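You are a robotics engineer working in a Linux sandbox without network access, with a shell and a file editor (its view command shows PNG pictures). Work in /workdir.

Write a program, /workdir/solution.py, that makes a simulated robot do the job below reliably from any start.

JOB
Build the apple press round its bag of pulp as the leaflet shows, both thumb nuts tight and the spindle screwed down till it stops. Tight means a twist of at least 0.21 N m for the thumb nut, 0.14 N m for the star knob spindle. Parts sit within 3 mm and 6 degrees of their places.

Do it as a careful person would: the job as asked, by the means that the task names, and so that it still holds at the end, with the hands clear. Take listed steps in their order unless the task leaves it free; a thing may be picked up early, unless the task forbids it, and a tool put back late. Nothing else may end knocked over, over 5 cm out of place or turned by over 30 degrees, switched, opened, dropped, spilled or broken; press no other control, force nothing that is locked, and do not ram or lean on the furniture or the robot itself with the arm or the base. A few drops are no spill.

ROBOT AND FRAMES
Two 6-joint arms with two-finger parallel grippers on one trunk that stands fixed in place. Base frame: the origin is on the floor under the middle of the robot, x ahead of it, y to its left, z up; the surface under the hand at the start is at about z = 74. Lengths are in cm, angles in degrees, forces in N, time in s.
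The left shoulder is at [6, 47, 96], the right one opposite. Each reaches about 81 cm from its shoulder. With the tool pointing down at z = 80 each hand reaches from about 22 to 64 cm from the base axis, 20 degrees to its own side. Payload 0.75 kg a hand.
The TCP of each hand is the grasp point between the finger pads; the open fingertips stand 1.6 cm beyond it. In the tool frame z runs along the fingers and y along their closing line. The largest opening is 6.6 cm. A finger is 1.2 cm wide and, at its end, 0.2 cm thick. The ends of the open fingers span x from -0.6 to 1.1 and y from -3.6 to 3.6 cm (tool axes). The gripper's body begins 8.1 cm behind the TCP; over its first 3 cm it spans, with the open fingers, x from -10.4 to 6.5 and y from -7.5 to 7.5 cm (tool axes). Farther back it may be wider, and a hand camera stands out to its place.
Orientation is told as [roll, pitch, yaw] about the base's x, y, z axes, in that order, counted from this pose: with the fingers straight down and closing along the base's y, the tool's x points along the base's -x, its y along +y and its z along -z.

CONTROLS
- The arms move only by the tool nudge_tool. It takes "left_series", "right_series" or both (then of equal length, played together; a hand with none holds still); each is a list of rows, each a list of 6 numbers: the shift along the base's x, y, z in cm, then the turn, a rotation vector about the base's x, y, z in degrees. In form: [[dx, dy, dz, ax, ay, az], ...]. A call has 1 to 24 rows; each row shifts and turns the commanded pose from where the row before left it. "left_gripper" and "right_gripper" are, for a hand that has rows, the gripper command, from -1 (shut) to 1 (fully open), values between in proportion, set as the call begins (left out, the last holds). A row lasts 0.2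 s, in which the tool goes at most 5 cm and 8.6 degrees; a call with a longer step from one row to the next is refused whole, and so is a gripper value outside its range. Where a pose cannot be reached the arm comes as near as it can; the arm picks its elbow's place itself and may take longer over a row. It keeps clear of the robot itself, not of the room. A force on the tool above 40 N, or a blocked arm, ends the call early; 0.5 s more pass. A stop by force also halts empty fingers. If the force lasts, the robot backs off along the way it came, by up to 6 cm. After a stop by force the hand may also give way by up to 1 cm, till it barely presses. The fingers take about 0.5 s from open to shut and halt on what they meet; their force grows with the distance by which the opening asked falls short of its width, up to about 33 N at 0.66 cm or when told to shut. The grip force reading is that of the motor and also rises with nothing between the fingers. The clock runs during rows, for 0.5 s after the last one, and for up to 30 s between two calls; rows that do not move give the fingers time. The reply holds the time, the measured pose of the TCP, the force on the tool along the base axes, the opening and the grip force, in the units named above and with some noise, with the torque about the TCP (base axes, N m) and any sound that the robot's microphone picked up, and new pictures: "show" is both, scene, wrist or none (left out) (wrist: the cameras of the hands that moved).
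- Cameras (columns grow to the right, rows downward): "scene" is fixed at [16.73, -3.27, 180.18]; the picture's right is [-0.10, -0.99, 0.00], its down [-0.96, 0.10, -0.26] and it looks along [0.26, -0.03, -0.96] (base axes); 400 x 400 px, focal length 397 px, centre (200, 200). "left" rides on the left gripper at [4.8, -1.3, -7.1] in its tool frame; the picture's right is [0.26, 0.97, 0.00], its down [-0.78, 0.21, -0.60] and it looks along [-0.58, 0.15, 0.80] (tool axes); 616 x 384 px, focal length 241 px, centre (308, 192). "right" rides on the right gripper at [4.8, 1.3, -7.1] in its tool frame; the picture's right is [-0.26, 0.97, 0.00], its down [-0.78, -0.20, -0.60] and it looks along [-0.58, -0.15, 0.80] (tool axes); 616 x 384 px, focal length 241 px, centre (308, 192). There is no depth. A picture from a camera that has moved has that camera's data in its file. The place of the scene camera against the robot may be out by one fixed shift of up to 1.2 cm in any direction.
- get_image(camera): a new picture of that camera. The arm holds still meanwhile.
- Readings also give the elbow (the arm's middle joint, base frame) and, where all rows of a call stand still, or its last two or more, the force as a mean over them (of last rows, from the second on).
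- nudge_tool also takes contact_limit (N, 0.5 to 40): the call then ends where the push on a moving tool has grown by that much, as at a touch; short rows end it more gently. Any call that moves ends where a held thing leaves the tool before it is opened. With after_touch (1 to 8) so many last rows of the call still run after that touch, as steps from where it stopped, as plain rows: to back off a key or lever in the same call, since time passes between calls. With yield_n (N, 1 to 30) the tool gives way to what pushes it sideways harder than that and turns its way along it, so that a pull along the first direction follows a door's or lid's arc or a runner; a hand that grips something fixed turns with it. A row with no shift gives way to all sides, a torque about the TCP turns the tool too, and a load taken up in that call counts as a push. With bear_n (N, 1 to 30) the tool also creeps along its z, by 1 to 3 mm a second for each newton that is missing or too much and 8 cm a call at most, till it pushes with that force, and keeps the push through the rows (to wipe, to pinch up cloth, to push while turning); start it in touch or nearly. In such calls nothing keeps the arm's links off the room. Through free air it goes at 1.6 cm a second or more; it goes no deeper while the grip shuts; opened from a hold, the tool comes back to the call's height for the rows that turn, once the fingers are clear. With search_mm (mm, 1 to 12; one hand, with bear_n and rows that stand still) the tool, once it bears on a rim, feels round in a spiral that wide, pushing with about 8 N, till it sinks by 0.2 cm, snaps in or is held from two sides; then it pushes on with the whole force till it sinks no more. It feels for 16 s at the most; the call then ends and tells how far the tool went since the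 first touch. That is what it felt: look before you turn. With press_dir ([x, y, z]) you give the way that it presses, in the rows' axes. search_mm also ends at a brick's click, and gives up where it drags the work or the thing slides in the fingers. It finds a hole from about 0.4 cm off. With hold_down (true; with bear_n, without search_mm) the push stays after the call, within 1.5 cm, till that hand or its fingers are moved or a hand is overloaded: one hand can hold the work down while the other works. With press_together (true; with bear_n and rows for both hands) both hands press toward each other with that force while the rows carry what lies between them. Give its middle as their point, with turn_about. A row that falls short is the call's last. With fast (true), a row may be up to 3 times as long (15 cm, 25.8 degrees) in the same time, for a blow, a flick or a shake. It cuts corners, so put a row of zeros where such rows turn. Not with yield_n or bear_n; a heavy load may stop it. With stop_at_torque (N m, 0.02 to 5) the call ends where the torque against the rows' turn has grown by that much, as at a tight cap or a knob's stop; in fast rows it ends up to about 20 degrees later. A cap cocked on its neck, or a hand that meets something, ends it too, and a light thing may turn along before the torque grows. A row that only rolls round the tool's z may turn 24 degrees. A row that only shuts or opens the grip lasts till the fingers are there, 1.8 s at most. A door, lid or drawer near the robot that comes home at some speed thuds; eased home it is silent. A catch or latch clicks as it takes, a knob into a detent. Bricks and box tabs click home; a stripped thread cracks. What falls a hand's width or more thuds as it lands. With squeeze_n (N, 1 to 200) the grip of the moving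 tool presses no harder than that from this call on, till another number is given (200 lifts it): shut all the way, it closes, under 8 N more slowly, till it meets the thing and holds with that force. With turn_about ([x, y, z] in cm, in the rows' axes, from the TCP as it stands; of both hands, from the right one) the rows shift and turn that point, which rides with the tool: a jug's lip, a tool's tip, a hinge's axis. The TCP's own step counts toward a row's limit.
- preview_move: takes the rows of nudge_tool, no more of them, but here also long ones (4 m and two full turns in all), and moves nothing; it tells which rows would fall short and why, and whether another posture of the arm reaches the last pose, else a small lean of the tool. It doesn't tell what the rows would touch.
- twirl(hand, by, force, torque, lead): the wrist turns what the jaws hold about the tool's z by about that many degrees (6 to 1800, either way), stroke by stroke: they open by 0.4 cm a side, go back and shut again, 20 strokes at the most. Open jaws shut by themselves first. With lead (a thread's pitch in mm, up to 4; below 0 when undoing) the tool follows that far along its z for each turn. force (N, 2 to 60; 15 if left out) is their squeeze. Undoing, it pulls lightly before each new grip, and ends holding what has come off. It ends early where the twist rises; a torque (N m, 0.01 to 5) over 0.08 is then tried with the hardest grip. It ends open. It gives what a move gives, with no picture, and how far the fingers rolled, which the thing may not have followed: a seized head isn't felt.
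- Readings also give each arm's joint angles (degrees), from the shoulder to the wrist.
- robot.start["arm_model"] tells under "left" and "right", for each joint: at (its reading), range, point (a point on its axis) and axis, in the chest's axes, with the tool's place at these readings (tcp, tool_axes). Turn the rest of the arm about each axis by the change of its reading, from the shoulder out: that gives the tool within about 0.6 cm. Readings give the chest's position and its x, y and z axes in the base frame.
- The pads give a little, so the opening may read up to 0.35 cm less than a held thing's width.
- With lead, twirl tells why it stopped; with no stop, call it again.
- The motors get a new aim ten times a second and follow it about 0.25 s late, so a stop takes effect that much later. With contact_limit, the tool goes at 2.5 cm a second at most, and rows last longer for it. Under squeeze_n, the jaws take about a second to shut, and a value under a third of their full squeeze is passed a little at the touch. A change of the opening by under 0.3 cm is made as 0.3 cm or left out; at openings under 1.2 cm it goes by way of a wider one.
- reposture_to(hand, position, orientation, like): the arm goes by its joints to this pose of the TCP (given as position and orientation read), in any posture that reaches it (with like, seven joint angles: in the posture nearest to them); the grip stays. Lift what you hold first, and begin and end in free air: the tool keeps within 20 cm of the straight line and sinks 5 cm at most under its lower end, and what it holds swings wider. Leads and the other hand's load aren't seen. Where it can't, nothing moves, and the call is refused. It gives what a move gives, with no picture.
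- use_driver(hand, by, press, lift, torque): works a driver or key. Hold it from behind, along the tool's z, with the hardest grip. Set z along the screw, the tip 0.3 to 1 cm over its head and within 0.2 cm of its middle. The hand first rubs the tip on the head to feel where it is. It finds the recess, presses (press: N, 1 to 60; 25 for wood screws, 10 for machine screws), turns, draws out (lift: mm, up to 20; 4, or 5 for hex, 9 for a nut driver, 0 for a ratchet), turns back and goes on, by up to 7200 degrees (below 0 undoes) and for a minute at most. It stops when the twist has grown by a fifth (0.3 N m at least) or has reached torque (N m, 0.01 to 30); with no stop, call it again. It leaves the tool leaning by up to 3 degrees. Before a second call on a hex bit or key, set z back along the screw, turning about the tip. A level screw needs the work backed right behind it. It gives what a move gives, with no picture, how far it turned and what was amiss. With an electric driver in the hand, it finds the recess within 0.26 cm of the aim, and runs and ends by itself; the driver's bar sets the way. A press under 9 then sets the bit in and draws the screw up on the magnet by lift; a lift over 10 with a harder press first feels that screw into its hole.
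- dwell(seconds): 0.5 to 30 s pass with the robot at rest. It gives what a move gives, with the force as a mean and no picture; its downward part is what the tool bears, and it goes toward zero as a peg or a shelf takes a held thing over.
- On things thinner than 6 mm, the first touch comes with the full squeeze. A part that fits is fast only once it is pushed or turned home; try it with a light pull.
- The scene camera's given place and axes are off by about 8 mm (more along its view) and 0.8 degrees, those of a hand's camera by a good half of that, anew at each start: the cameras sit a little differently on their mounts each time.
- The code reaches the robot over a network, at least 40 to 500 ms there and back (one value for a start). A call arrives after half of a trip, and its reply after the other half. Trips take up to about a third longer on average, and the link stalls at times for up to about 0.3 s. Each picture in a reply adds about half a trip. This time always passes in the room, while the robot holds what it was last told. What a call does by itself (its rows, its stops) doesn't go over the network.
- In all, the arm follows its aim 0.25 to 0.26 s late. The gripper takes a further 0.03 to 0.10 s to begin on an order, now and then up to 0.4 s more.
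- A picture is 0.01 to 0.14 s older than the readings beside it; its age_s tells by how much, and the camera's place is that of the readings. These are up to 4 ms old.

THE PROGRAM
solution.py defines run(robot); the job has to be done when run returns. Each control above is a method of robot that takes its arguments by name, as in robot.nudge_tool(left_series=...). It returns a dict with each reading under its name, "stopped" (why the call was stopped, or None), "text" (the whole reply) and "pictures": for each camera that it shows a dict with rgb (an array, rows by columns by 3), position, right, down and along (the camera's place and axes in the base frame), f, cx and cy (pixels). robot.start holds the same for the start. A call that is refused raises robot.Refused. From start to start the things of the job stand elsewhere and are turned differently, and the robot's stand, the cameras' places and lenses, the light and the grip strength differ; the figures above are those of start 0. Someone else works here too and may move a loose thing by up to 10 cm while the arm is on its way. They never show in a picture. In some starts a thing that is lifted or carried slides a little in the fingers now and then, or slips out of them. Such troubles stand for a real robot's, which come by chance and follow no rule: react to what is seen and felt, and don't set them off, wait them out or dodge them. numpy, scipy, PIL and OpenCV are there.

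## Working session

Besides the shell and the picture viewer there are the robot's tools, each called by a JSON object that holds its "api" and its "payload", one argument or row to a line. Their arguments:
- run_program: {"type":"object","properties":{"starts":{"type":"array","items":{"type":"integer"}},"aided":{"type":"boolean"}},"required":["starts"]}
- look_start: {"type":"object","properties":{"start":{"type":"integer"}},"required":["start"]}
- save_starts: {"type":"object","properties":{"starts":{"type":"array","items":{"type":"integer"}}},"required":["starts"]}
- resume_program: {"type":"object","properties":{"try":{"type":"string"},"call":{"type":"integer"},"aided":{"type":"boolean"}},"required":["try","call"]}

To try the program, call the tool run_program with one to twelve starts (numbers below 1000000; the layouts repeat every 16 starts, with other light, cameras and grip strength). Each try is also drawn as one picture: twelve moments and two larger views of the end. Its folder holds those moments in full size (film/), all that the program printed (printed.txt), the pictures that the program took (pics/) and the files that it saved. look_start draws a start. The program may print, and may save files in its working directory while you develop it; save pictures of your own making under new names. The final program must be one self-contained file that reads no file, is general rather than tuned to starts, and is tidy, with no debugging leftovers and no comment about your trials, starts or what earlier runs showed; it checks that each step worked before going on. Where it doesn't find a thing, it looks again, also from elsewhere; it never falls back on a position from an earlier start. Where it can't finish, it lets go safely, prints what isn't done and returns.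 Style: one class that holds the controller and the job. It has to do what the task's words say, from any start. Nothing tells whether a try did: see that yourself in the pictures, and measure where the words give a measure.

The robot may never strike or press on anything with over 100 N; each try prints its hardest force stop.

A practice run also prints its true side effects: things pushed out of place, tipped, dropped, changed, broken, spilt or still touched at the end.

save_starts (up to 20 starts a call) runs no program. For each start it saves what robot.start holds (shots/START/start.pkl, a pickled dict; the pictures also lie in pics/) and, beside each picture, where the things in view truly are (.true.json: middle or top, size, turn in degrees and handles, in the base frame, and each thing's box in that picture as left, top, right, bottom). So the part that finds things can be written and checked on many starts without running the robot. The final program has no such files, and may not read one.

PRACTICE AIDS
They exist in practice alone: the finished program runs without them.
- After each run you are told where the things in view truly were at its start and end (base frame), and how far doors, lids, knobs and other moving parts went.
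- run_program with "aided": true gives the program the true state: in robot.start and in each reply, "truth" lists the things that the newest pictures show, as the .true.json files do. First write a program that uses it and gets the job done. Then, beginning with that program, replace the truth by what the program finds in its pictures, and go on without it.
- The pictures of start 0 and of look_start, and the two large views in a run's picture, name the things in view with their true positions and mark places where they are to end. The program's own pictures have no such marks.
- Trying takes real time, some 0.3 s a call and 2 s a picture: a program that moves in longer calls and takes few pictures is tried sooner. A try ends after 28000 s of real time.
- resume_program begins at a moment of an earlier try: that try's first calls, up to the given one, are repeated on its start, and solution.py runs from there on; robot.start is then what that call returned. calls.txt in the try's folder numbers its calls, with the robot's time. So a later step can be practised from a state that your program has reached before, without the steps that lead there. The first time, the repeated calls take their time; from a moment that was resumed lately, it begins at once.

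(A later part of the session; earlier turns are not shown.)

```bash
cd /workdir; cat dev_solution.py lf st.py; ./lf 052 79 "enter|push|STEP|MOVE|TROUBLE|grip" 140 170
```

```text
import sys; sys.path.insert(0,'/workdir')
from devrun import *
@guard
def run(robot):
    PressBuilder(Proxy(robot)).build()
#!/bin/bash
# lf RUN START FROMPATTERN [lines] [width]
d=$(ls -d /workdir/runs/$1*_start$2); awk "/$3/{f=1} f" $d/log.txt | grep -v "^  fix\|^  \[s" | cut -c1-${5:-170} | head -n ${4:-60}
import sys,glob,re
for d in sorted(glob.glob('runs/%s_start*'%sys.argv[1]),key=lambda s:int(s.split('start')[1])):
    out=[]
    for l in open(d+'/log.txt'):
        w=l.split()
        if not w: continue
        if w[0]=='STEP': out.append(' %s:'%w[1])
        elif w[0]=='MOVE': out.append(w[2][0].upper()+w[5][1:])
        elif w[0]=='enter': out.append('.')
        elif w[0]=='seat': out.append('s')
        elif w[0]=='TROUBLE':
            if not out[-1].endswith('!!!'): out[-1]+='!'
        elif w[0]=='identify' and out: out.append('?')
        elif w[0]=='END': out.append(' END')
    print(d.split('start')[1],''.join(out))
STEP 0 stave
MOVE stave left w2.37 h8.42 t36 cost 6.7 drop 0.00 [ 8.5 34.   0.8]->[-5.   1.6  3.5]
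part [ 0.08  0.1   0.02 -0.12  0.54  1.13] 0.73 92
   TRUE stave free 1 [ 8.5 34.   5.1] minus est [-0.12 -0.11 -0.02] 0
shut 2.28 2.37 [0.15 0.01 0.04]
lift [-0.03  0.03 -0.11] 2.28 [ 0.4  0.1 -3.7]
watch 3.1838547176259433 483 [-14.63  22.94 -12.63] -0.014528736272382502
grip [ 0.05 -0.01 -0.17  0.02 -0.91 -0.04] 0.79 171
   TRUE stave held 2 [-5.2  1.8 10.2] minus est [ 0.02  0.04 -0.03] 1
enter [0. 0. 0.] [0. 0. 0.] [ 0.04 -0.03 -0.01] [ 0.9 -0.5  3.2]
grip [-0.01 -0.    0.02 -0.07  0.26 -0.12] 0.75 138
   TRUE stave held 2 [-5.   1.7  7.8] minus est [0.05 0.01 0.09] 0
seat [-0.03  0.04 -0.04] (0, 0, 0) [ 0.1 -0.7  3. ]
part [-0.02 -0.03  0.03  0.23 -0.36  1.33] 0.82 174
   TRUE stave free 2 [-5.1  1.6  7.8] minus est [-0.02  0.01  0.02] 1
MOVE stave right w2.37 h8.45 t30 cost 2.1 drop 0.00 [-5.1  1.6  3.5]->[ 5.  -1.6  3.5]
part [-0.09  0.1   0.02 -0.24  0.01 -0.02] 0.77 93
   TRUE stave free 1 [-5.   1.6  7.7] minus est [ 0.17 -0.11 -0.11] 0
shut 2.28 2.37 [-0.02 -0.03 -0.02]
lift [-0.04 -0.02 -0.02] 2.28 [ 1.9  3.2 -2.9]
watch 4.716297990668679 122 [ -2.08 -22.58 -10.52] 0.5552674152498371
grip [-0.12  0.04  0.06  0.61 -0.3   1.99] 0.73 157
   TRUE stave held 2 [ 5.1 -1.8 10. ] minus est [ 0.03 -0.1  -0.04] 1
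enter [0. 0. 0.] [0. 0. 0.] [-0.01 -0.09 -0.36] [1.1 1.  1.6]
  push [-0.02 -0.1  -0.04] [0.7 1.  2.7]
grip [-0.04 -0.03  0.02  0.1   0.21  0.38] 0.76 137
   TRUE stave held 2 [ 5.  -1.7  8. ] minus est [-0.02 -0.04 -0.08] 1
seat [-0.02  0.02  0.33] (0, 0, 0) [1.7 0.6 2.2]
grip [ 0.   -0.02  0.02 -0.06  0.32  0.07] 0.77 138
   TRUE stave held 2 [ 5.1 -1.7  7.8] minus est [ 0.01 -0.02 -0.06] 0
seat [ 0.05 -0.    0.11] [0. 0. 0.] [1.6 1.3 1.8]
part [ 0.05  0.08 -0.02  0.13 -0.44  2.22] 0.75 144
   TRUE stave free 2 [ 5.  -1.6  7.7] minus est [-0.06 -0.03 -0.03] 0
CHECKPOINT step0 161 cpu 46 clock 277.7
STEP 1 stave
MOVE stave left w2.37 h8.42 t36 cost 9.1 drop 0.00 [ 8.5 28.2  0.8]->[-5.   1.6  3.5]
part [ 0.01 -0.01  0.01 -0.16  0.06  1.35] 0.78 91
   TRUE stave free 1 [ 8.5 28.2  5.1] minus est [-0.01 -0.01 -0.01] 0
shut 2.28 2.37 [ 0.03 -0.02  0.03]
lift [-0.01 -0.07  0.07] 2.28 [-0.2  0.1 -3.6]
watch 3.1608417507128355 478 [-13.26  20.73 -17.16] 0.11937637019276413
grip [-0.01 -0.05 -0.01  0.87 -0.77  1.76] 0.75 164
   TRUE stave held 2 [-5.1  1.7 10.1] minus est [0.03 0.01 0.04] 0
enter [0. 0. 0.] [0. 0. 0.] [-0.02  0.03  0.06] [-1.   2.9  2.4]
grip [-0.05  0.03  0.01  0.41  0.3   0.33] 0.73 133
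   TRUE stave held 2 [-5.   1.6  7.8] minus est [-0.02  0.    0.12] 1
seat [ 0.03 -0.06 -0.07] (0, 0, 0) [ 0.8 -0.4  1.6]
part [ 0.04 -0.08 -0.05 -0.15 -0.39  0.78] 0.79 180
   TRUE stave free 2 [-5.   1.6  7.7] minus est [ 0.03  0.03 -0.  ] 0
MOVE stave right w2.37 h9.10 t24 cost 4.7 drop 0.70 [-5.   1.6  3.5]->[5.  1.6 3.5]
part [-0.06  0.05  0.03  0.09  0.2   0.02] 0.72 93
   TRUE stave free 1 [-5.   1.6  7.7] minus est [ 0.08 -0.01 -0.03] 0
shut 2.28 2.37 [-0.1  -0.12 -0.05]
lift [0.07 0.06 0.19] 2.28 [-0.6  0.  -3.4]
watch 2.9497557544872812 121 [ -1.24 -19.01  -8.84] 0.27527668350896956
grip [-0.06 -0.11  0.01 -0.24 -0.2   1.79] 0.75 156
   TRUE stave held 2 [5.1 1.6 9.9] minus est [ 0.06 -0.01 -0.03] 1
enter [0. 0. 0.] [0. 0. 0.] [-0.01  0.02  0.02] [2.1 1.9 2.6]
grip [-0.04 -0.02  0.07 -0.02  0.34  0.69] 0.72 133
   TRUE stave held 2 [5.  1.6 8.4] minus est [-0.03 -0.    0.01] 0
seat [-0.03 -0.02  0.64] (0, 0, 0) [2.1 1.9 2.6]
part [ 0.01  0.01 -0.04  0.12 -0.09 -0.75] 0.77 149
   TRUE stave free 2 [5.  1.6 7.7] minus est [-0.05 -0.04 -0.01] 0
CHECKPOINT step1 233 cpu 55 clock 387.7
STEP 2 stave
MOVE stave left w2.37 h8.42 t36 cost 5.2 drop 0.00 [ 8.5 22.4  0.8]->[-5.   1.6  3.5]
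part [ 0.06  0.01  0.01  0.24 -0.33  1.11] 0.81 89
   TRUE stave free 1 [ 8.5 22.4  5.1] minus est [-0.04  0.   -0.01] 0
shut 2.28 2.37 [-0.    0.03  0.08]
lift [ 0.05 -0.03  0.15] 2.28 [-0.4 -0.2 -3.8]
watch 3.1856368520572595 483 [-14.63  22.94 -12.63] -0.025624554347376663
grip [ 0.1  -0.05 -0.21 -3.17 -1.25 -3.49] 0.7 160
   TRUE stave held 2 [-5.1  1.8 10.2] minus est [ 0.09  0.01 -0.04] 0
enter [0. 0. 0.] [0. 0. 0.] [-0.14  0.11 -0.64] [-2.9  3.6  4.6]
  push [-0.19  0.17 -0.6 ] [-3.   1.8  7.5]
enter [-0.11  0.1   0.  ] [0. 0. 0.] [-0.12 -0.03 -0.71] [ 1.4 -2.3  3.9]
  push [-0.17  0.1  -0.61] [ 0.8 -0.4  6.4]
enter [-0.21  0.16  0.  ] [0. 0. 0.] [-0.15 -0.18 -0.8 ] [ 1.7 -2.2  6.1]
  push [-0.06  0.04 -0.6 ] [-0.3  1.8  6.2]
watch 3.598965592681076 393 [ -1.25  27.18 -12.63] 0.22235860315265762
grip [-0.04 -0.01 -0.04  0.11  0.75  0.22] 0.72 165
   TRUE stave held 2 [-5.   1.9  9.9] minus est [ 0.12  0.07 -0.1 ] 2
enter [0. 0. 0.] [0. 0. 0.] [-0.06  0.11 -0.61] [ 0.1 -0.1  5.8]
  push [-0.23  0.22 -0.54] [-0.4  0.1  5.5]
enter [-0.14  0.13  0.  ] [-0.07  0.14  0.  ] [ 0.25 -0.04 -0.37] [ 0.5 -2.2  4.2]
  push [ 0.15  0.09 -0.33] [-0.6 -0.9  6.5]
enter [-0.05  0.18  0.  ] [-0.14 -0.07  0.  ] [ 0.01 -0.05 -0.77] [-1.2 -0.3  6.4]
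  push [-0.05  0.07 -0.68] [-1.7 -0.3  7.1]
enter [-0.08  0.23  0.  ] [ 0.07 -0.14  0.  ] [ 0.1  -0.1  -0.71] [-0.9  0.8  5.6]
  push [-0.1   0.01 -0.66] [-0.1 -2.6  8.1]
enter [-0.14  0.23  0.  ] [0.14 0.07 0.  ] [ 0.03 -0.15 -0.85] [-1.1  0.9  6.1]
  push [-0.12 -0.06 -0.83] [-1.3  2.1  8.3]
watch 3.1956680317832964 483 [-14.73  22.88 -12.63] -0.05625311295395767
grip [-0.04  0.05  0.09 -0.73  3.31 -0.27] 0.71 161
   TRUE stave held 2 [-5.1  2.   9.8] minus est [ 0.08  0.06 -0.03] 3
enter [0. 0. 0.] [0. 0. 0.] [-0.19  0.15 -0.62] [ 0.5 -2.9  6.8]
  push [-0.43  0.29 -0.58] [ 1.  -5.4  9.1]
enter [-0.26  0.18  0.  ] [-0.19  0.19  0.  ] [ 0.07 -0.04 -0.76] [-0.3 -1.   5.2]
  push [-0.04  0.09 -0.77] [-0.6  1.7  7.6]
enter [-0.28  0.23  0.  ] [-0.19 -0.19  0.  ] [ 0.08 -0.15 -0.76] [-1.   0.1  5.9]
  push [-0.02 -0.01 -0.76] [-4.   6.8  7.3]
enter [-0.29  0.23  0.  ] [ 0.19 -0.19  0.  ] [ 0.05 -0.1  -0.68] [ 1.4 -0.8  3.3]
  push [-0.08 -0.07 -0.58] [-1.3  0.5  6.9]
enter [-0.34  0.18  0.  ] [0.19 0.19 0.  ] [ 0.22 -0.04 -0.79] [ 0.5 -1.3  5.2]
  push [ 0.1   0.07 -0.77] [-4.5  6.1  6.9]
watch 3.4654085131295425 393 [ -1.23  27.19 -12.63] 0.18502944816957118
TROUBLE the stave doesn't go in [2.28, 2.97]
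MOVE stave left w2.38 h8.35 t38 cost 3.5 drop 0.00 [-5.   1.6  3.5]->[-5.   1.6  3.5]
watch 2.9734982000152925 0 [ -1.2   27.15 -12.68] 0.1920849413468345
grip [ 0.04 -0.01 -0.06  0.28  1.56  0.12] 0.76 155
   TRUE stave held 2 [-5.2  1.8 10.1] minus est [ 0.07  0.02 -0.  ] 3
enter [0. 0. 0.] [0. 0. 0.] [-0.07  0.12 -0.58] [-0.5 -0.9  5.3]
  push [-0.27  0.26 -0.53] [ 0.2 -0.8  7.8]
enter [-0.16  0.16  0.  ] [0. 0. 0.] [-0.05  0.03 -0.77] [-1.   0.6  7.1]
  push [-0.24  0.07 -0.6 ] [-1.9  4.1  5.8]
enter [-0.31  0.2   0.  ] [0. 0. 0.] [ 0.13 -0.02 -0.77] [0.4 0.2 6.6]
  push [-0.11  0.11 -0.55] [ 1.4 -1.1  6.4]
watch 3.1132775511224144 478 [-13.29  20.71 -17.16] 0.04857641261759164
grip [-0.02 -0.01  0.    0.02  1.53 -0.72] 0.71 155
   TRUE stave held 2 [-5.1  1.8  9.8] minus est [0.1  0.04 0.05] 2
enter [0. 0. 0.] [0. 0. 0.] [ 0.    0.16 -0.66] [-1.  -0.5  5.3]
  push [-0.03  0.22 -0.64] [-3.1  3.4  8.4]
enter [-0.02  0.13  0.  ] [-0.07  0.14  0.  ] [-0.03  0.14 -0.67] [ 0.6 -0.4  3.8]
  push [-0.09  0.24 -0.61] [-3.1  6.7  6.5]
enter [-0.07  0.27  0.  ] [-0.14 -0.07  0.  ] [ 0.   -0.15 -0.66] [-0.7  1.   3.5]
  push [-0.06 -0.06 -0.61] [-0.5  1.6  7. ]
enter [-0.11  0.24  0.  ] [ 0.07 -0.14  0.  ] [ 0.15 -0.12 -0.58] [-0.9  0.6  4. ]
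  push [ 0.07 -0.07 -0.57] [-2.6  2.9  8.1]
enter [-0.07  0.2   0.  ] [0.14 0.07 0.  ] [-0.06 -0.12 -0.8 ] [ 1.2 -0.2  5.3]
  push [-0.18  0.   -0.8 ] [-0.2  0.1  7.9]
watch 3.4715788586971668 347 [  4.88  22.15 -10.52] 0.32593408618348924
grip [ 0.03  0.   -0.06  0.49  0.45  1.25] 0.65 155
   TRUE stave held 2 [-5.   1.7 10.1] minus est [0.14 0.03 0.01] 1
enter [0. 0. 0.] [0. 0. 0.] [-0.19  0.13 -0.61] [-1.5  0.2  5.9]
  push [-0.16  0.2  -0.11] [ 0.2 -1.1  5.2]
grip [ 0.02 -0.04 -0.02 -0.95  0.58  0.04] 0.64 139
   TRUE stave held 2 [-4.9  1.6  8.2] minus est [ 0.07  0.07 -0.05] 2
seat [ 0.08 -0.09  0.5 ] (0, 0, 0) [ 0.1 -0.7  5.5]
grip [-0.05  0.02  0.04  0.24  1.24  0.16] 0.62 132
grip [-0.05  0.02  0.04  0.24  1.24  0.16] 0.62 132
```

```bash
cd /workdir; cat devrun.py; python st.py 052; python st.py 051; python st.py 050
```

```text
"""Development harness: logging, picture store, checkpoints."""
import pickle, time, sys, os, traceback
from viz import *
import press
def log(*a):
    with open('log.txt','a') as f: print(*a,file=f)
def slim(v): return Rec(**{**vars(v),'rgb':v.rgb.astype(np.uint8),'tone':None,'maps':{}})
def fat(v):
    w=view_of(dict(rgb=v.rgb,position=[0,0,0],right=[1,0,0],down=[0,1,0],along=[0,0,1],f=v.f,cx=0,cy=0)); v.rgb=w.rgb; v.tone=w.tone; return v
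COUNT=[0,0]
def show(b,views,part,pose=None):
    pose=b.pose_of(part) if pose is None else pose; COUNT[1]+=1
    os.makedirs('s',exist_ok=True)
    pickle.dump(dict(views=[slim(v) for v in views],kind=part.kind.name,pose=pose,others=b.things(part)[len(b.fixed):],tools={h:b.tool(h) for h in b.arms}),open('s/%03d.pkl'%COUNT[1],'wb'))
    log('  [s%d call %d]'%(COUNT[1],COUNT[0]))
    if TRUE and CENTRE:
        est=(pose@part.kind.middle)[:3,3]; c=[(np.array(t['centre'])-CENTRE[0],t) for T in TRUE[-len(views):] for t in T if part.kind.name in t['name']]
        if c:
            p,t=min(c,key=lambda c:norm(c[0]-est)); log('   TRUE',part.kind.name,'held' if b.hand_with(part) else 'free',len(views),p.round(2),'minus est',(p-est).round(2),t.get('tilt'))
TRUE=[]; CENTRE=[]; LAST={}
def things_in(r):
    T=r.get('truth',[]); return T['things'] if isinstance(T,dict) else T
press.log=log; press.show=show
class Proxy:
    def __init__(s,robot,base=0): s.r=robot; s.start=robot.start; s.Refused=robot.Refused; COUNT[0]=base; s.last=None; CENTRE.extend([np.array([*t['centre'][:2],74])-(2.5,-19,0) for t in things_in(robot.start) if 'plate' in t['name']][:1])
    def __getattr__(s,name):
        f=getattr(s.r,name)
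        def g(**k):
            COUNT[0]+=1; r=f(**k); s.last=r if 'clock' in r else s.last
            if name=='get_image' and 'truth' in r: TRUE.append(things_in(r)); del TRUE[:-3]; CENTRE or CENTRE.extend([np.array([*t['centre'][:2],74])-(2.5,-19,0) for t in TRUE[-1] if 'plate' in t['name']][:1])
            if name=='get_image' and 'truth' in r and CENTRE:
                for t in TRUE[-1]:
                    p=(np.array(t['centre'])-CENTRE[0]).round(1)
                    if t['name'].split()[-1] in('hoop','bag','plate') and norm(p[:2])<1 and not np.array_equal(LAST.get(t['name']),p): LAST[t['name']]=p; log('   NOW',t['name'].split()[-1],p,t.get('tilt'),t.get('yaw'),'call',COUNT[0])
            odd={k2:v for k2,v in r.items() if k2 not in KNOWN and not k2.startswith(('stopped in','left_','right_','left joints allow','right joints allow'))}
            if r.get('stopped') or odd: log('  !',COUNT[0],name,str(r.get('stopped'))[:75],odd)
            return r
        return g
KNOWN={'stopped','text','clock','chest position','chest axes','pictures','arm_model','truth','taken'}
def checkpoint(b,name):
    st={k:v for k,v in vars(b).items() if k not in('robot','troubles')}
    st['parts']=[Rec(**{**vars(p),'kind':p.kind.name}) for p in b.parts]
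    st['arms']={h:Rec(**{**vars(a),'held':None if a.held is None else [p is a.held for p in b.parts].index(True)}) for h,a in b.arms.items()}
    if 'views' in st: st['views']=[slim(v) for v in st['views']]
    pickle.dump((COUNT[0],st),open(name+'.ck','wb')); log('CHECKPOINT',name,COUNT[0],'cpu',round(time.process_time()),'clock',b.robot.last['clock'])
def restore(robot,path,cls=None):
    n,st=pickle.load(open(path,'rb')); b=(cls or PressBuilder).__new__(cls or PressBuilder); vars(b).update(st); b.fixed=fixtures()+placed(TRUNK,b.base)+(b.fixed[-1:] if len(b.parts)>15 else [])
    for p in b.parts: p.kind=getattr(press,p.kind.upper()); p.haunts=getattr(p,'haunts',[])
    for a in b.arms.values(): a.held=None if a.held is None else b.parts[a.held]
    if 'views' in st: b.views=[fat(v) for v in b.views]
    if 'chance' not in st: b.chance=np.random.default_rng(0)
    b.troubles=(RuntimeError,robot.Refused) if robot else (RuntimeError,)
    if robot: b.robot=Proxy(robot,n); b.note_reply(robot.start)
    return b
def guard(f):
    def run(robot):
        t=time.time()
        try: f(robot)
        except Exception: log(traceback.format_exc()[-1500:])
        log('END calls',COUNT[0],'wall',round(time.time()-t),'cpu',round(time.process_time()))
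    return run
def ps(p):
    if p is None: return 'none'
    z=p.hold.pose[:3,2]
    return '%s w%.2f h%.2f t%d cost %.1f drop %.2f %s->%s'%(p.hand,p.hold.width,p.hold.pose[2,3],angle_between(z,np.array([0,0,-1.])),p.cost,p.drop,p.start[:3,3].round(1),p.goal[:3,3].round(1))
press.ps=ps
def rec(*a):
    with open('rec.pkl','ab') as f: pickle.dump(a,f)
def recs(d):
    out=[]
    with open(d+'/rec.pkl','rb') as f:
        while True:
            try: out.append(pickle.load(f))
            except EOFError: return out
press.rec=rec

press.checkpoint=checkpoint
def twist(b,hand,part):
    arm=b.arms[hand]; return (arm.torque+np.cross((b.tool(hand)-part.pose)[:3,3],arm.force)/100)[2]
def truth(b,hand,part):
    if 'truth' not in b.robot.start: return
    if part.kind.name=='nut' and part.pose[2,3]>17.05: return
    r=b.robot.get_image(camera=hand); T=r.get('truth',[]); T=T['things'] if isinstance(T,dict) else T
    for t in T:
        if part.kind.name in t['name'] and abs((b.base@np.append(t['centre'],1))[1]-part.pose[1,3])<3: log('   TRUE',t['centre'],t.get('yaw'),t.get('tilt'),{k:v for k,v in t.items() if k not in ('name','centre','size','yaw','tilt','box','foot_top_z')})
press.twist=twist; press.truth=truth
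72  0:L36.sR24.ss 1:L36.sR24.s 2:L36.ssR6.s 3:L30.sR24.s 4:L24.sR12.s 5:L48...s 6:L48..s 7:L36.s 8:L30.ss 9:L36.s 10:R0.sss 11:R12.ss 12:R12.ssssR12.ss 13:L54.s 14:R24.s 15:R18.ss 16:L24.s 17:R6.s 18:R48.s END
73  0:L30.sR6.s 1:L30.sR12..s 2:L30.sR6.s 3:L36..sR0.s 4:L30.sR12.s 5:L42.s 6:L54.s 7:L36.s 8:L36.s 9:L48.s 10:R0!?R0.ss 11:R0.ssssR6.sss 12:R0.ss 13:L30.s 14:L18.ssR6.s 15:R0.ss 16:L30.s 17:R0.s 18:R72.s END
74  0:L30.sL60.s 1:L30.sR42.s 2:L48.s 3:L30.sR42.s 4:L24.sR36.ss 5:L42.s 6:L42.ss 7:L36.s 8:L30.ss 9:L30....s?L70..s 10:R24.ssss 11:R30.ssss.sssR30.sss.ssR30.ssR30.sssss.ss 12:R30.sss 13:?L30!?L30.s 14:???L66.ss.s 15:R42.ss.ss 16:L30.s 17:R24.s 18:R42..s END
75  0:L30.sL60..ss 1:L30.sR42.s 2:L24.sL54.s 3:L30.sR42.s 4:L24.sR36.s 5:L42.s 6:L48.s 7:L36.s 8:L30....s 9:L30.s 10:?R24.ss 11:R30.ssssR30.sssss 12:R30.sss 13:L30.s 14:L12.sR18.s 15:R36..ss 16:L30.s 17:L84.s 18:R54..ss.s END
76  0:L42.sR48.s 1:L42.sR36!R35.s 2:L36.sR12.s 3:L36.sR36.s 4:L36.sR36.s 5:L60.ss 6:L60...s 7:L36..s 8:L48..sR18.s 9:L48..s 10:R12.sss 11:R24!?R24.sssR24.ssssR24.sssR24.sss 12:R24.ss 13:L54.ss 14:R12.s 15:R30.s 16:L36.ss 17:R42.s 18:R54.s END
77  0:L36.sR48.s 1:L36.sR30.s 2:L36.sR12.s 3:L42.sR30.s 4:L36.sR30.s 5:L60....s 6:L60.s 7:L36.s 8:L48.sR12.s 9:L48.s 10:R12.sssss.ss 11:R24.ssR24.ssR24.ss 12:R24.ss 13:L36.ss 14:R12.s 15:R36.ss.s 16:L36!?L36.s 17:R24.s 18:R72.s END
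78  0:L30.sL60..ss 1:L30.sR42..s 2:L24.sL54..s 3:L30.sR36.s 4:L24.sR36.s 5:L42..s 6:L48.s 7:L36.s 8:L30.ss 9:L30.s 10:R24.ss 11:R30.sss 12:R30.ss 13:L30.s 14:L30.sR18.s 15:R42......ss 16:L30.s 17:R18.s 18:R42.ss END
79  0:L36.sR30.ss 1:L36.sR24.s 2:L36.............!L38.........ssR6!????R6!???R6!???R6!???R6.ss 3:L30.sR24.s 4:L24.sR12.ss 5:L48..s 6:L48..ss 7:L36.............!L42.............!L47..ssR12.s 8:L30.s 9:L36..s 10:R6.sssss.ssss.sssss!R4.ss 11:R18.sss 12:R12.sss 13:L24.ss 14:R0.s 15:R18.ss.ss.ss 16:L24!?L24.s 17:L72.s 18:R48!?R42!????R48!??R48!????????R48!?R48!?R42!?R42!???????? END
80  0:L36.sR24....s 1:L36..sR18.s 2:L36.sR6.s 3:L30.sR24.s 4:L24..sR12....s 5:L48.s 6:L48..s 7:L36.s 8:L30.s 9:L36...s..s 10:R0.ssss 11:R12.sss 12:R12.sss 13:L24.s 14:R60.s 15:R18.ss 16:L30.s 17:L12.sR0!????R6.s 18:R48.s END
81  0:L30.ss 1:L18.s 2:L30.s 3:L12.s 4:L48.ss 5:L12.s 6:L24.s 7:L12.s 8:L12.s 9:L12.s 10:R24!?R24.ssssL18.ss 11:R36.ss 12:R30.ss 13:L6.s 14:L42.ss.s 15:R42.s 16:L12.s 17:L42.ss 18:R48..ss END
64 L30!L27..sR24.s END
49 R50.ssL18.s END
```

```bash
cd /workdir; ./lf 052 79 "STEP 2" 200 170 | sed -n 75,200p
```

```text
grip [-0.05  0.02  0.04  0.24  1.24  0.16] 0.62 132
grip [-0.05  0.02  0.04  0.24  1.24  0.16] 0.62 132
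   TRUE stave held 2 [-4.9  1.6  7.9] minus est [0.   0.07 0.04] 3
seat [ 0.07 -0.09  0.11] [0. 0. 0.] [ 0.4 -3.9  6.1]
part [-0.05 -0.04 -0.04  0.02 -0.34 -1.85] 0.75 162
   TRUE stave free 2 [-5.1  1.6  7.7] minus est [ 0.01  0.   -0.01] 0
MOVE stave right w0.98 h8.37 t6 cost 0.9 drop 0.00 [-5.1  1.6  3.5]->[ 3.1 -4.3  3.5]
part [ 0.    0.06  0.    0.22  0.31 -0.75] 0.57 93
   TRUE stave free 1 [-5.1  1.6  7.7] minus est [-0.01 -0.04 -0.01] 0
TROUBLE the stave isn't where it was [2.97, 2.08]
identify stave True False w 0.89 s 0.71 c 0.64 51 2 [13.62 -3.23  4.34] [ 0.02 -0.05  1.  ]
   TRUE stave free 2 [ 5.1 -1.6  7.7] minus est [-8.52  1.63  3.36] 0
identify stave True False w 0.88 s 0.68 c 0.70 175 3 [-5.09  1.58  7.74] [-0.    0.01  1.  ]
   TRUE stave free 2 [-5.1  1.6  7.7] minus est [-0.01  0.02 -0.04] 0
identify stave True False w 0.87 s 0.66 c 0.71 220 4 [-5.08  1.58  7.77] [-0.    0.01  1.  ]
   TRUE stave free 2 [-5.1  1.6  7.7] minus est [-0.02  0.02 -0.07] 0
identify stave True True w 0.89 s 0.67 c 0.75 336 5 [-5.1   1.61  7.76] [0. 0. 1.]
   TRUE stave free 2 [-5.1  1.6  7.7] minus est [-0.   -0.01 -0.06] 0
MOVE stave right w0.98 h8.37 t6 cost 0.9 drop 0.00 [-5.1  1.6  3.5]->[ 3.1 -4.3  3.5]
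part [ 0.06 -0.08 -0.   -0.39 -0.33 -0.28] 0.55 93
   TRUE stave free 1 [-5.1  1.6  7.7] minus est [-0.04  0.05 -0.06] 0
TROUBLE the stave isn't where it was [2.97, 2.08]
identify stave True False w 0.87 s 0.88 c 0.00 40 1 [-2.59 40.54  0.55] [ 0.45  0.89 -0.03]
   TRUE stave free 1 [ 0.  34.   5.1] minus est [ 2.59 -6.54  4.55] 0
identify stave True False w 1.00 s 0.83 c 0.63 48 2 [-5.19  0.42  7.6 ] [-0.   -0.03  1.  ]
   TRUE stave free 2 [-5.1  1.6  7.7] minus est [0.09 1.18 0.1 ] 0
identify stave True True w 0.96 s 0.75 c 0.73 155 3 [-5.08  1.63  7.72] [ 0.   -0.01  1.  ]
   TRUE stave free 2 [-5.1  1.6  7.7] minus est [-0.02 -0.03 -0.02] 0
MOVE stave right w0.98 h8.37 t6 cost 0.9 drop 0.00 [-5.1  1.7  3.5]->[ 3.1 -4.3  3.5]
part [ 0.33  0.35 -0.    0.01 -0.69  0.01] 0.64 95
   TRUE stave free 1 [-5.1  1.6  7.7] minus est [-0.29 -0.39 -0.02] 0
watch 3.2967924805118782 167 [  1.87 -22.6  -10.52] 0.16178009032729476
part [ 0.05  0.03 -0.01  0.11 -0.36 -0.48] 0.57 131
   TRUE stave free 2 [-5.1  1.6  7.7] minus est [-0.05 -0.05 -0.02] 0
TROUBLE the stave isn't where it was [2.97, 2.08]
identify stave True False w 0.94 s 0.72 c 0.75 68 2 [-5.28  1.58  7.87] [-0.07 -0.01  1.  ]
   TRUE stave free 2 [-5.1  1.6  7.7] minus est [ 0.18  0.02 -0.17] 0
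identify stave True False w 0.86 s 0.65 c 0.75 64 2 [-4.86  1.6   5.02] [0.01 0.01 1.  ]
   TRUE stave free 2 [-5.1  1.6  7.7] minus est [-0.24 -0.    2.68] 0
identify stave True True w 0.94 s 0.72 c 0.78 152 5 [-5.06  1.59  7.74] [-0.   -0.01  1.  ]
   TRUE stave free 2 [-5.1  1.6  7.7] minus est [-0.04  0.01 -0.04] 0
MOVE stave right w0.98 h8.37 t6 cost 0.9 drop 0.00 [-5.1  1.6  3.5]->[ 3.1 -4.3  3.5]
part [ 0.06  0.   -0.   -0.22 -0.43 -0.8 ] 0.49 93
   TRUE stave free 1 [-5.1  1.6  7.7] minus est [-0.07 -0.01 -0.04] 0
TROUBLE the stave isn't where it was [2.97, 2.08]
identify stave True False w 0.87 s 0.88 c 0.00 38 1 [10.59 -2.31  2.  ] [-0.66  0.73  0.16]
   TRUE stave free 1 [ 5.1 -1.6  7.7] minus est [-5.49  0.71  5.7 ] 0
identify stave True False w 0.87 s 0.67 c 0.70 108 3 [-5.13  1.53  7.8 ] [-0.03 -0.02  1.  ]
   TRUE stave free 2 [-5.1  1.6  7.7] minus est [ 0.03  0.07 -0.1 ] 0
identify stave True True w 0.89 s 0.68 c 0.71 106 3 [-5.1   1.53  7.77] [-0.02 -0.02  1.  ]
   TRUE stave free 2 [-5.1  1.6  7.7] minus est [ 0.    0.07 -0.07] 0
MOVE stave right w0.98 h8.37 t6 cost 0.9 drop 0.00 [-5.   1.6  3.5]->[ 3.1 -4.3  3.5]
part [ 0.02  0.1   0.   -0.12  0.14  0.14] 0.62 93
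   TRUE stave free 1 [-5.1  1.6  7.7] minus est [-0.03 -0.04 -0.07] 0
shut 0.89 0.98 [-0.04 -0.   -0.06]
lift [0.02 0.03 0.16] 0.89 [ 1.4  1.2 -2.7]
watch 4.116343910018722 311 [ 16.56 -12.79  -1.79] 0.2870954316149957
grip [-0.11  0.03  0.03  0.17  0.02 -0.54] 0.69 136
   TRUE stave held 2 [ 3.  -4.1  9.9] minus est [ 0.    0.03 -0.04] 0
enter [0. 0. 0.] [0. 0. 0.] [-0.02  0.03 -0.27] [1.1 1.  1.5]
grip [-0.   -0.01  0.07 -0.42  0.3   0.51] 0.7 117
   TRUE stave held 2 [ 3.1 -4.4  8. ] minus est [ 0.02 -0.01 -0.01] 0
seat [-0.05 -0.08  0.26] (0, 0, 0) [-1.   0.1  1.5]
grip [ 0.03  0.02 -0.06  0.03 -0.05 -0.  ] 0.68 114
   TRUE stave held 2 [ 3.1 -4.4  7.8] minus est [ 0.04 -0.04 -0.01] 1
seat [-0.05 -0.07  0.06] [0. 0. 0.] [1.5 1.9 1.6]
part [ 0.01 -0.07  0.03 -0.01 -0.26  0.56] 0.63 132
   TRUE stave free 2 [ 3.1 -4.4  7.7] minus est [-0.   -0.05 -0.08] 0
CHECKPOINT step2 549 cpu 268 clock 1062.9
STEP 3 stave
MOVE stave left w2.56 h8.53 t30 cost 9.2 drop 0.00 [ 8.5 16.6  0.8]->[-5.   1.6  3.5]
part [ 0.    0.02  0.   -0.04 -0.27 -0.07] 0.76 89
   TRUE stave free 1 [ 8.5 16.6  5.1] minus est [ 0.02 -0.02 -0.  ] 0
shut 2.44 2.56 [ 0.07 -0.02  0.04]
lift [ 0.15 -0.03  0.16] 2.44 [ 0.2 -0.5 -4.3]
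watch 3.040155602175447 438 [ -8.2   25.95 -12.63] -0.025493953767210913
grip [-0.05  0.02 -0.07 -1.04 -1.33 -1.1 ] 0.76 170
   TRUE stave held 2 [-5.1  1.7  9.8] minus est [ 0.   -0.04 -0.03] 1
enter [0. 0. 0.] [0. 0. 0.] [-0.07 -0.   -0.09] [ 0.9 -0.6  2.4]
grip [ 0.02 -0.01 -0.01  0.09  0.35 -0.19] 0.7 145
   TRUE stave held 2 [-5.   1.6  7.8] minus est [ 0.02 -0.05  0.03] 1
seat [0.01 0.01 0.02] (0, 0, 0) [ 1.2 -1.2  2.7]
part [-0.02  0.01 -0.04 -0.08  0.   -2.62] 0.64 179
   TRUE stave free 2 [-5.   1.6  7.7] minus est [ 0.06 -0.06 -0.01] 0
MOVE stave right w2.37 h9.10 t24 cost 4.4 drop 0.70 [-5.1  1.7  3.5]->[3.1 4.3 3.5]
part [-0.06  0.03  0.03  0.22  0.36 -0.04] 0.7 93
   TRUE stave free 1 [-5.   1.6  7.7] minus est [ 0.09 -0.07 -0.04] 0
shut 2.28 2.37 [ 0.   -0.06  0.02]
lift [0.05 0.04 0.19] 2.28 [-1.3 -0.1 -3.7]
watch 2.429302300334042 121 [ -1.15 -19.01  -8.84] 0.014468707296854972
grip [-0.09 -0.02 -0.05 -0.05 -0.62  0.94] 0.79 166
   TRUE stave held 2 [ 3.1  4.2 10. ] minus est [ 0.08 -0.05 -0.03] 1
enter [0. 0. 0.] [0. 0. 0.] [ 0.01  0.03 -0.12] [2.1 2.1 1.5]
grip [-0.01 -0.03 -0.   -0.23 -0.65 -0.51] 0.76 149
   TRUE stave held 2 [3.1 4.2 8.5] minus est [ 0.02 -0.02 -0.03] 0
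seat [-0.01 -0.02  0.78] (0, 0, 0) [0.8 0.1 2.2]
part [-0.    0.06  0.02  0.33 -0.07 -0.89] 0.78 156
   TRUE stave free 2 [3.1 4.3 7.7] minus est [-0.01 -0.02 -0.07] 0
CHECKPOINT step3 619 cpu 277 clock 1167.2
STEP 4 stave
MOVE stave left w2.37 h9.10 t24 cost 5.9 drop 0.00 [ 0.  34.   0.8]->[-3.1  4.3  3.5]
part [ 0.02  0.02  0.    0.19 -0.22  0.92] 0.7 90
   TRUE stave free 1 [ 0.  34.   5.1] minus est [-0.01 -0.01 -0.  ] 0
shut 2.28 2.37 [0.05 0.05 0.08]
lift [ 0.03 -0.14 -0.18] 2.28 [-0.7  0.5 -3.4]
watch 3.2001924567449143 302 [ 10.33  20.19 -10.52] 0.2734045800857028
grip [ 0.02  0.04  0.15 -0.13 -0.03 -2.14] 0.69 175
   TRUE stave held 2 [-3.1  4.5  9.6] minus est [-0.    0.02 -0.04] 1
enter [0. 0. 0.] [0. 0. 0.] [ 0.    0.05 -0.23] [ 0.1 -1.9  2.3]
grip [ 0.08 -0.04  0.01 -0.32  0.23 -0.21] 0.66 149
   TRUE stave held 2 [-3.1  4.3  7.9] minus est [ 0.1  -0.04 -0.03] 0
seat [-0.07  0.07  0.18] (0, 0, 0) [ 0.5 -1.   2.8]
part [-0.06  0.02  0.05 -0.16 -0.25  0.22] 0.69 169
   TRUE stave free 2 [-3.1  4.3  7.7] minus est [ 0.1  -0.02 -0.1 ] 0
MOVE stave right w0.98 h8.38 t12 cost 1.5 drop 0.00 [-3.2  4.3  3.5]->[-0.  -5.3  3.5]
part [ 0.02  0.05 -0.    0.62  0.36 -1.35] 0.67 93
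   TRUE stave free 1 [-3.1  4.3  7.7] minus est [ 0.05 -0.02 -0.09] 0
shut 0.89 0.98 [-0.02  0.02  0.12]
lift [0.07 0.02 0.26] 0.89 [ 0.3  0.8 -3.2]
watch 4.354439930310331 396 [19.98 -3.56 -5.4 ] 0.6484366570077007
grip [-0.06  0.04  0.03  0.12  0.31 -0.47] 0.85 141
   TRUE stave held 2 [ 0.  -5.4  9.8] minus est [ 0.06 -0.07 -0.06] 0
enter [0. 0. 0.] [0. 0. 0.] [ 0.02 -0.   -0.31] [1.9 0.4 1.7]
  push [ 0.02 -0.01  0.13] [-0.3  0.7  2.3]
grip [ 0.01  0.02 -0.04  0.1   0.03  0.03] 0.82 120
   TRUE stave held 2 [-0.1 -5.4  7.9] minus est [ 0.03 -0.06 -0.1 ] 0
```

```bash
cd /workdir; ./lf 052 79 "STEP 7" 110 150 | grep -v "^watch"; ls runs/052_start79 | head -30; ls runs/052_start79/pics | head
```

```text
STEP 7 stave
MOVE stave left w2.37 h9.03 t36 cost 4.9 drop 0.70 [ 0.  16.6  0.8]->[-3.1  4.3  3.5]
part [-0.01 -0.02  0.01  0.   -0.24  1.04] 0.79 89
   TRUE stave free 1 [ 0.  16.6  5.1] minus est [ 0.03  0.02 -0.01] 0
shut 2.28 2.37 [ 0.03 -0.14  0.11]
lift [ 0.05 -0.05 -0.  ] 2.28 [-0.4  0.5 -4.6]
grip [ 0.04 -0.23 -0.24 -3.04 -1.76 -3.04] 0.81 131
   TRUE stave held 2 [-3.2  4.3 10. ] minus est [ 0.13 -0.08 -0.08] 1
enter [0. 0. 0.] [0. 0. 0.] [ 0.01  0.06 -0.51] [-4.4  4.8  5.9]
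  push [-0.21  0.26 -0.43] [-4.   4.3  7.2]
enter [-0.13  0.16  0.  ] [0. 0. 0.] [ 0.11  0.04 -0.55] [ 0.1 -0.5  4.5]
  push [-0.06  0.09 -0.44] [-0.9  1.9  6.9]
enter [-0.16  0.21  0.  ] [0. 0. 0.] [ 0.1  -0.08 -0.47] [-4.7  5.2  3.6]
  push [ 0.04 -0.05 -0.43] [-2.   4.8  7.4]
grip [-0.05 -0.01  0.03  0.01 -0.09 -1.12] 0.72 163
   TRUE stave held 2 [-3.1  4.3  9.7] minus est [ 0.09 -0.1  -0.04] 2
enter [0. 0. 0.] [0. 0. 0.] [-0.01  0.11 -0.49] [-0.8 -0.9  5.1]
  push [-0.1   0.32 -0.48] [-1.4  0.4  6.9]
enter [-0.06  0.19  0.  ] [-0.07  0.14  0.  ] [ 0.02  0.05 -0.63] [-4.2  4.3  5. ]
  push [-0.07  0.17 -0.62] [-2.1  2.4  7.6]
enter [-0.11  0.29  0.  ] [-0.14 -0.07  0.  ] [-0.02 -0.13 -0.62] [-0.1 -0.1  5.2]
  push [-0.15  0.04 -0.61] [-0.1 -0.3  6.8]
enter [-0.2   0.32  0.  ] [ 0.07 -0.14  0.  ] [ 0.14 -0.15 -0.62] [ 0.9 -0.3  5.4]
  push [ 0.05  0.01 -0.58] [-0.3 -0.7  7.6]
enter [-0.16  0.32  0.  ] [0.14 0.07 0.  ] [ 0.05 -0.28 -0.65] [-1.5 -0.5  5.7]
  push [-0.05 -0.03 -0.61] [ 0.  -0.1  7.4]
grip [-0.07  0.04  0.08  0.81  7.82  0.68] 0.77 148
   TRUE stave held 2 [-3.3  4.7  9.8] minus est [ 0.06 -0.01 -0.02] 8
enter [0. 0. 0.] [0. 0. 0.] [-0.01  0.02 -0.4 ] [-0.8  1.2  4.6]
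  push [-0.09  0.23 -0.37] [0.4 0.4 5.8]
enter [-0.06  0.14  0.  ] [-0.19  0.19  0.  ] [ 0.05  0.12 -0.6 ] [-0.1 -0.8  4.4]
  push [-0.06  0.31 -0.58] [ 0.1 -0.4  5.8]
enter [-0.09  0.32  0.  ] [-0.19 -0.19  0.  ] [-0.   -0.17 -0.58] [-0.2 -0.4  4.8]
  push [-0.11  0.04 -0.46] [ 0.4 -1.4  3.7]
enter [-0.16  0.35  0.  ] [ 0.19 -0.19  0.  ] [ 0.22 -0.24 -0.38] [ 0.8 -2.   3.4]
  push [ 0.17 -0.14 -0.34] [-0.5 -0.5  6.1]
enter [-0.06  0.27  0.  ] [0.19 0.19 0.  ] [ 0.01 -0.13 -0.62] [-0.6 -0.7  5.2]
  push [-0.14 -0.02 -0.58] [-3.8  3.8  7. ]
TROUBLE the stave doesn't go in [2.28, 1.58]
MOVE stave left w2.38 h8.94 t42 cost 3.3 drop 0.70 [-3.1  4.3  3.5]->[-3.1  4.3  3.5]
grip [ 0.03 -0.03 -0.08 -0.52 -1.44 -0.81] 0.78 150
   TRUE stave held 2 [-3.1  4.2 10.1] minus est [ 0.14 -0.08 -0.03] 1
enter [0. 0. 0.] [0. 0. 0.] [-0.03  0.14 -0.51] [-0.7  0.6  4.7]
  push [-0.18  0.36 -0.49] [-2.   0.4  6.9]
enter [-0.11  0.21  0.  ] [0. 0. 0.] [-0.2  -0.03 -0.62] [ 0.1 -1.1  4.3]
  push [-0.32  0.16 -0.6 ] [-0.4  0.2  8.2]
enter [-0.3   0.31  0.  ] [0. 0. 0.] [ 0.14 -0.08 -0.61] [0.  0.  5.9]
  push [ 0.02  0.11 -0.59] [-1.   1.1  7.4]
grip [-0.07  0.03  0.04  0.44  3.02  0.48] 0.73 143
   TRUE stave held 2 [-3.1  4.4  9.8] minus est [ 0.12 -0.02 -0.05] 3
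enter [0. 0. 0.] [0. 0. 0.] [-0.03  0.19 -0.52] [-1.3 -0.3  5. ]
  push [-0.15  0.39 -0.5 ] [-1.3  1.9  6.5]
enter [-0.09  0.24  0.  ] [-0.07  0.14  0.  ] [-0.11 -0.05 -0.61] [0.1 0.  5.4]
  push [-0.25  0.12 -0.59] [-1.2  0.7  6.9]
enter [-0.24  0.31  0.  ] [-0.14 -0.07  0.  ] [-0.01 -0.1  -0.62] [0.7 0.2 4.2]
  push [-0.08  0.06 -0.58] [-0.6  1.7  7.9]
enter [-0.29  0.34  0.  ] [ 0.07 -0.14  0.  ] [ 0.22 -0.07 -0.61] [-1.1  0.1  4.6]
  push [ 0.03  0.01 -0.61] [-1.   0.7  6.7]
enter [-0.27  0.35  0.  ] [0.14 0.07 0.  ] [ 0.21 -0.14 -0.61] [-0.1 -1.2  4.5]
  push [ 0.06  0.02 -0.6 ] [-0.5 -0.1  6.7]
grip [ 0.07 -0.05 -0.11 -0.17  3.24  0.05] 0.85 142
   TRUE stave held 2 [-3.3  4.5  9.9] minus est [ 0.15 -0.15 -0.02] 4
enter [0. 0. 0.] [0. 0. 0.] [-0.11  0.25 -0.62] [-0.2 -1.   6.6]
  push [-0.17  0.23 -0.54] [-5.8  5.2  8. ]
enter [-0.1   0.14  0.  ] [-0.19  0.19  0.  ] [ 0.05  0.03 -0.6 ] [-0.7  1.3  6.2]
  push [-0.1  0.2 -0.6] [-2.   2.   8.5]
enter [-0.16  0.26  0.  ] [-0.19 -0.19  0.  ] [-0.04 -0.13 -0.61] [-2.6  2.7  6. ]
  push [-0.12  0.02 -0.56] [-5.5  5.5  7.6]
enter [-0.23  0.27  0.  ] [ 0.19 -0.19  0.  ] [ 0.19 -0.04 -0.57] [ 0.3 -0.7  5. ]
  push [ 0.01  0.09 -0.53] [-3.2  3.3  6.3]
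enter [-0.23  0.33  0.  ] [0.19 0.19 0.  ] [ 0.18 -0.16 -0.63] [-0.1 -0.2  5.5]
  push [ 0.07 -0.01 -0.56] [0.5 0.2 7.2]
TROUBLE the stave doesn't go in [2.28, 1.58]
MOVE stave left w2.38 h8.81 t47 cost 3.5 drop 0.00 [-5.   1.6  3.5]->[-5.   1.6  3.5]
grip [-0.02  0.03  0.03  0.49  7.27  0.27] 0.66 124
   TRUE stave held 2 [-5.3  1.9 10.1] minus est [ 0.16 -0.03 -0.  ] 8
enter [0. 0. 0.] [0. 0. 0.] [-0.03  0.04 -0.59] [-1.   1.3  6. ]
  push [-0.24  0.24 -0.39] [-3.5  6.6  4. ]
enter [-0.14  0.15  0.  ] [0. 0. 0.] [ 0.16 -0.06 -0.57] [-1.   1.2  5.1]
  push [ 0.07  0.09 -0.15] [-2.7  4.7  4.3]
grip [-0.02  0.01  0.01  0.41 -0.27  0.76] 0.63 121
grip [-0.02  0.01  0.01  0.41 -0.27  0.76] 0.63 121
   TRUE stave held 2 [-5.   1.6  8.1] minus est [ 0.06  0.02 -0.01] 1
seat [ 0.05 -0.07  0.36] (0, 0, 0) [-4.5  6.4  3.5]
grip [ 0.01  0.01  0.04  0.12  0.16 -0.09] 0.65 119
   TRUE stave held 2 [-4.9  1.6  7.8] minus est [ 0.07 -0.03  0.07] 1
seat [ 0.09 -0.04 -0.02] [0. 0. 0.] [-4.4  9.1  3.9]
part [ 0.1  -0.04 -0.03 -0.31 -0.53 -0.23] 0.68 141
   TRUE stave free 2 [-5.   1.6  7.7] minus est [-0.02 -0.02 -0.02] 0
MOVE stave right w0.98 h8.38 t12 cost 0.7 drop 0.00 [-4.9  1.6  3.5]->[-3.1  4.3  3.5]
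part [-0.02  0.05  0.    0.07  0.28 -0.19] 0.67 93
   TRUE stave free 1 [-5.   1.6  7.7] minus est [-0.02 -0.06 -0.02] 0
shut 0.89 0.98 [ 0.04 -0.04  0.05]
lift [0.03 0.15 0.09] 0.89 [ 0.3  1.  -3.7]
grip [-0.06 -0.07 -0.04 -0.21  0.01 -0.24] 0.7 137
   TRUE stave held 2 [-2.9  4.2  9.9] minus est [0.06 0.01 0.01] 1
enter [0. 0. 0.] [0. 0. 0.] [-0.02  0.01 -0.1 ] [0.9 1.  2. ]
grip [ 0.   -0.01  0.   -0.02 -0.01  0.19] 0.69 119
   TRUE stave held 2 [-3.2  4.3  7.9] minus est [-0.01  0.03  0.02] 0
seat [-0.08 -0.01  0.13] (0, 0, 0) [-0.5 -0.4  2. ]
calls.txt
film
film.png
log.txt
pics
printed.txt
rec.pkl
s
solution.py
step0.ck
step1.ck
step10.ck
step11.ck
step12.ck
step13.ck
step14.ck
step15.ck
step16.ck
step17.ck
step2.ck
step3.ck
step4.ck
step5.ck
step6.ck
step7.ck
step8.ck
step9.ck
stock.ck
000_left.json
000_left.png
000_right.json
000_right.png
000_scene.json
000_scene.png
012_scene.json
012_scene.png
017_left.json
017_left.png
```

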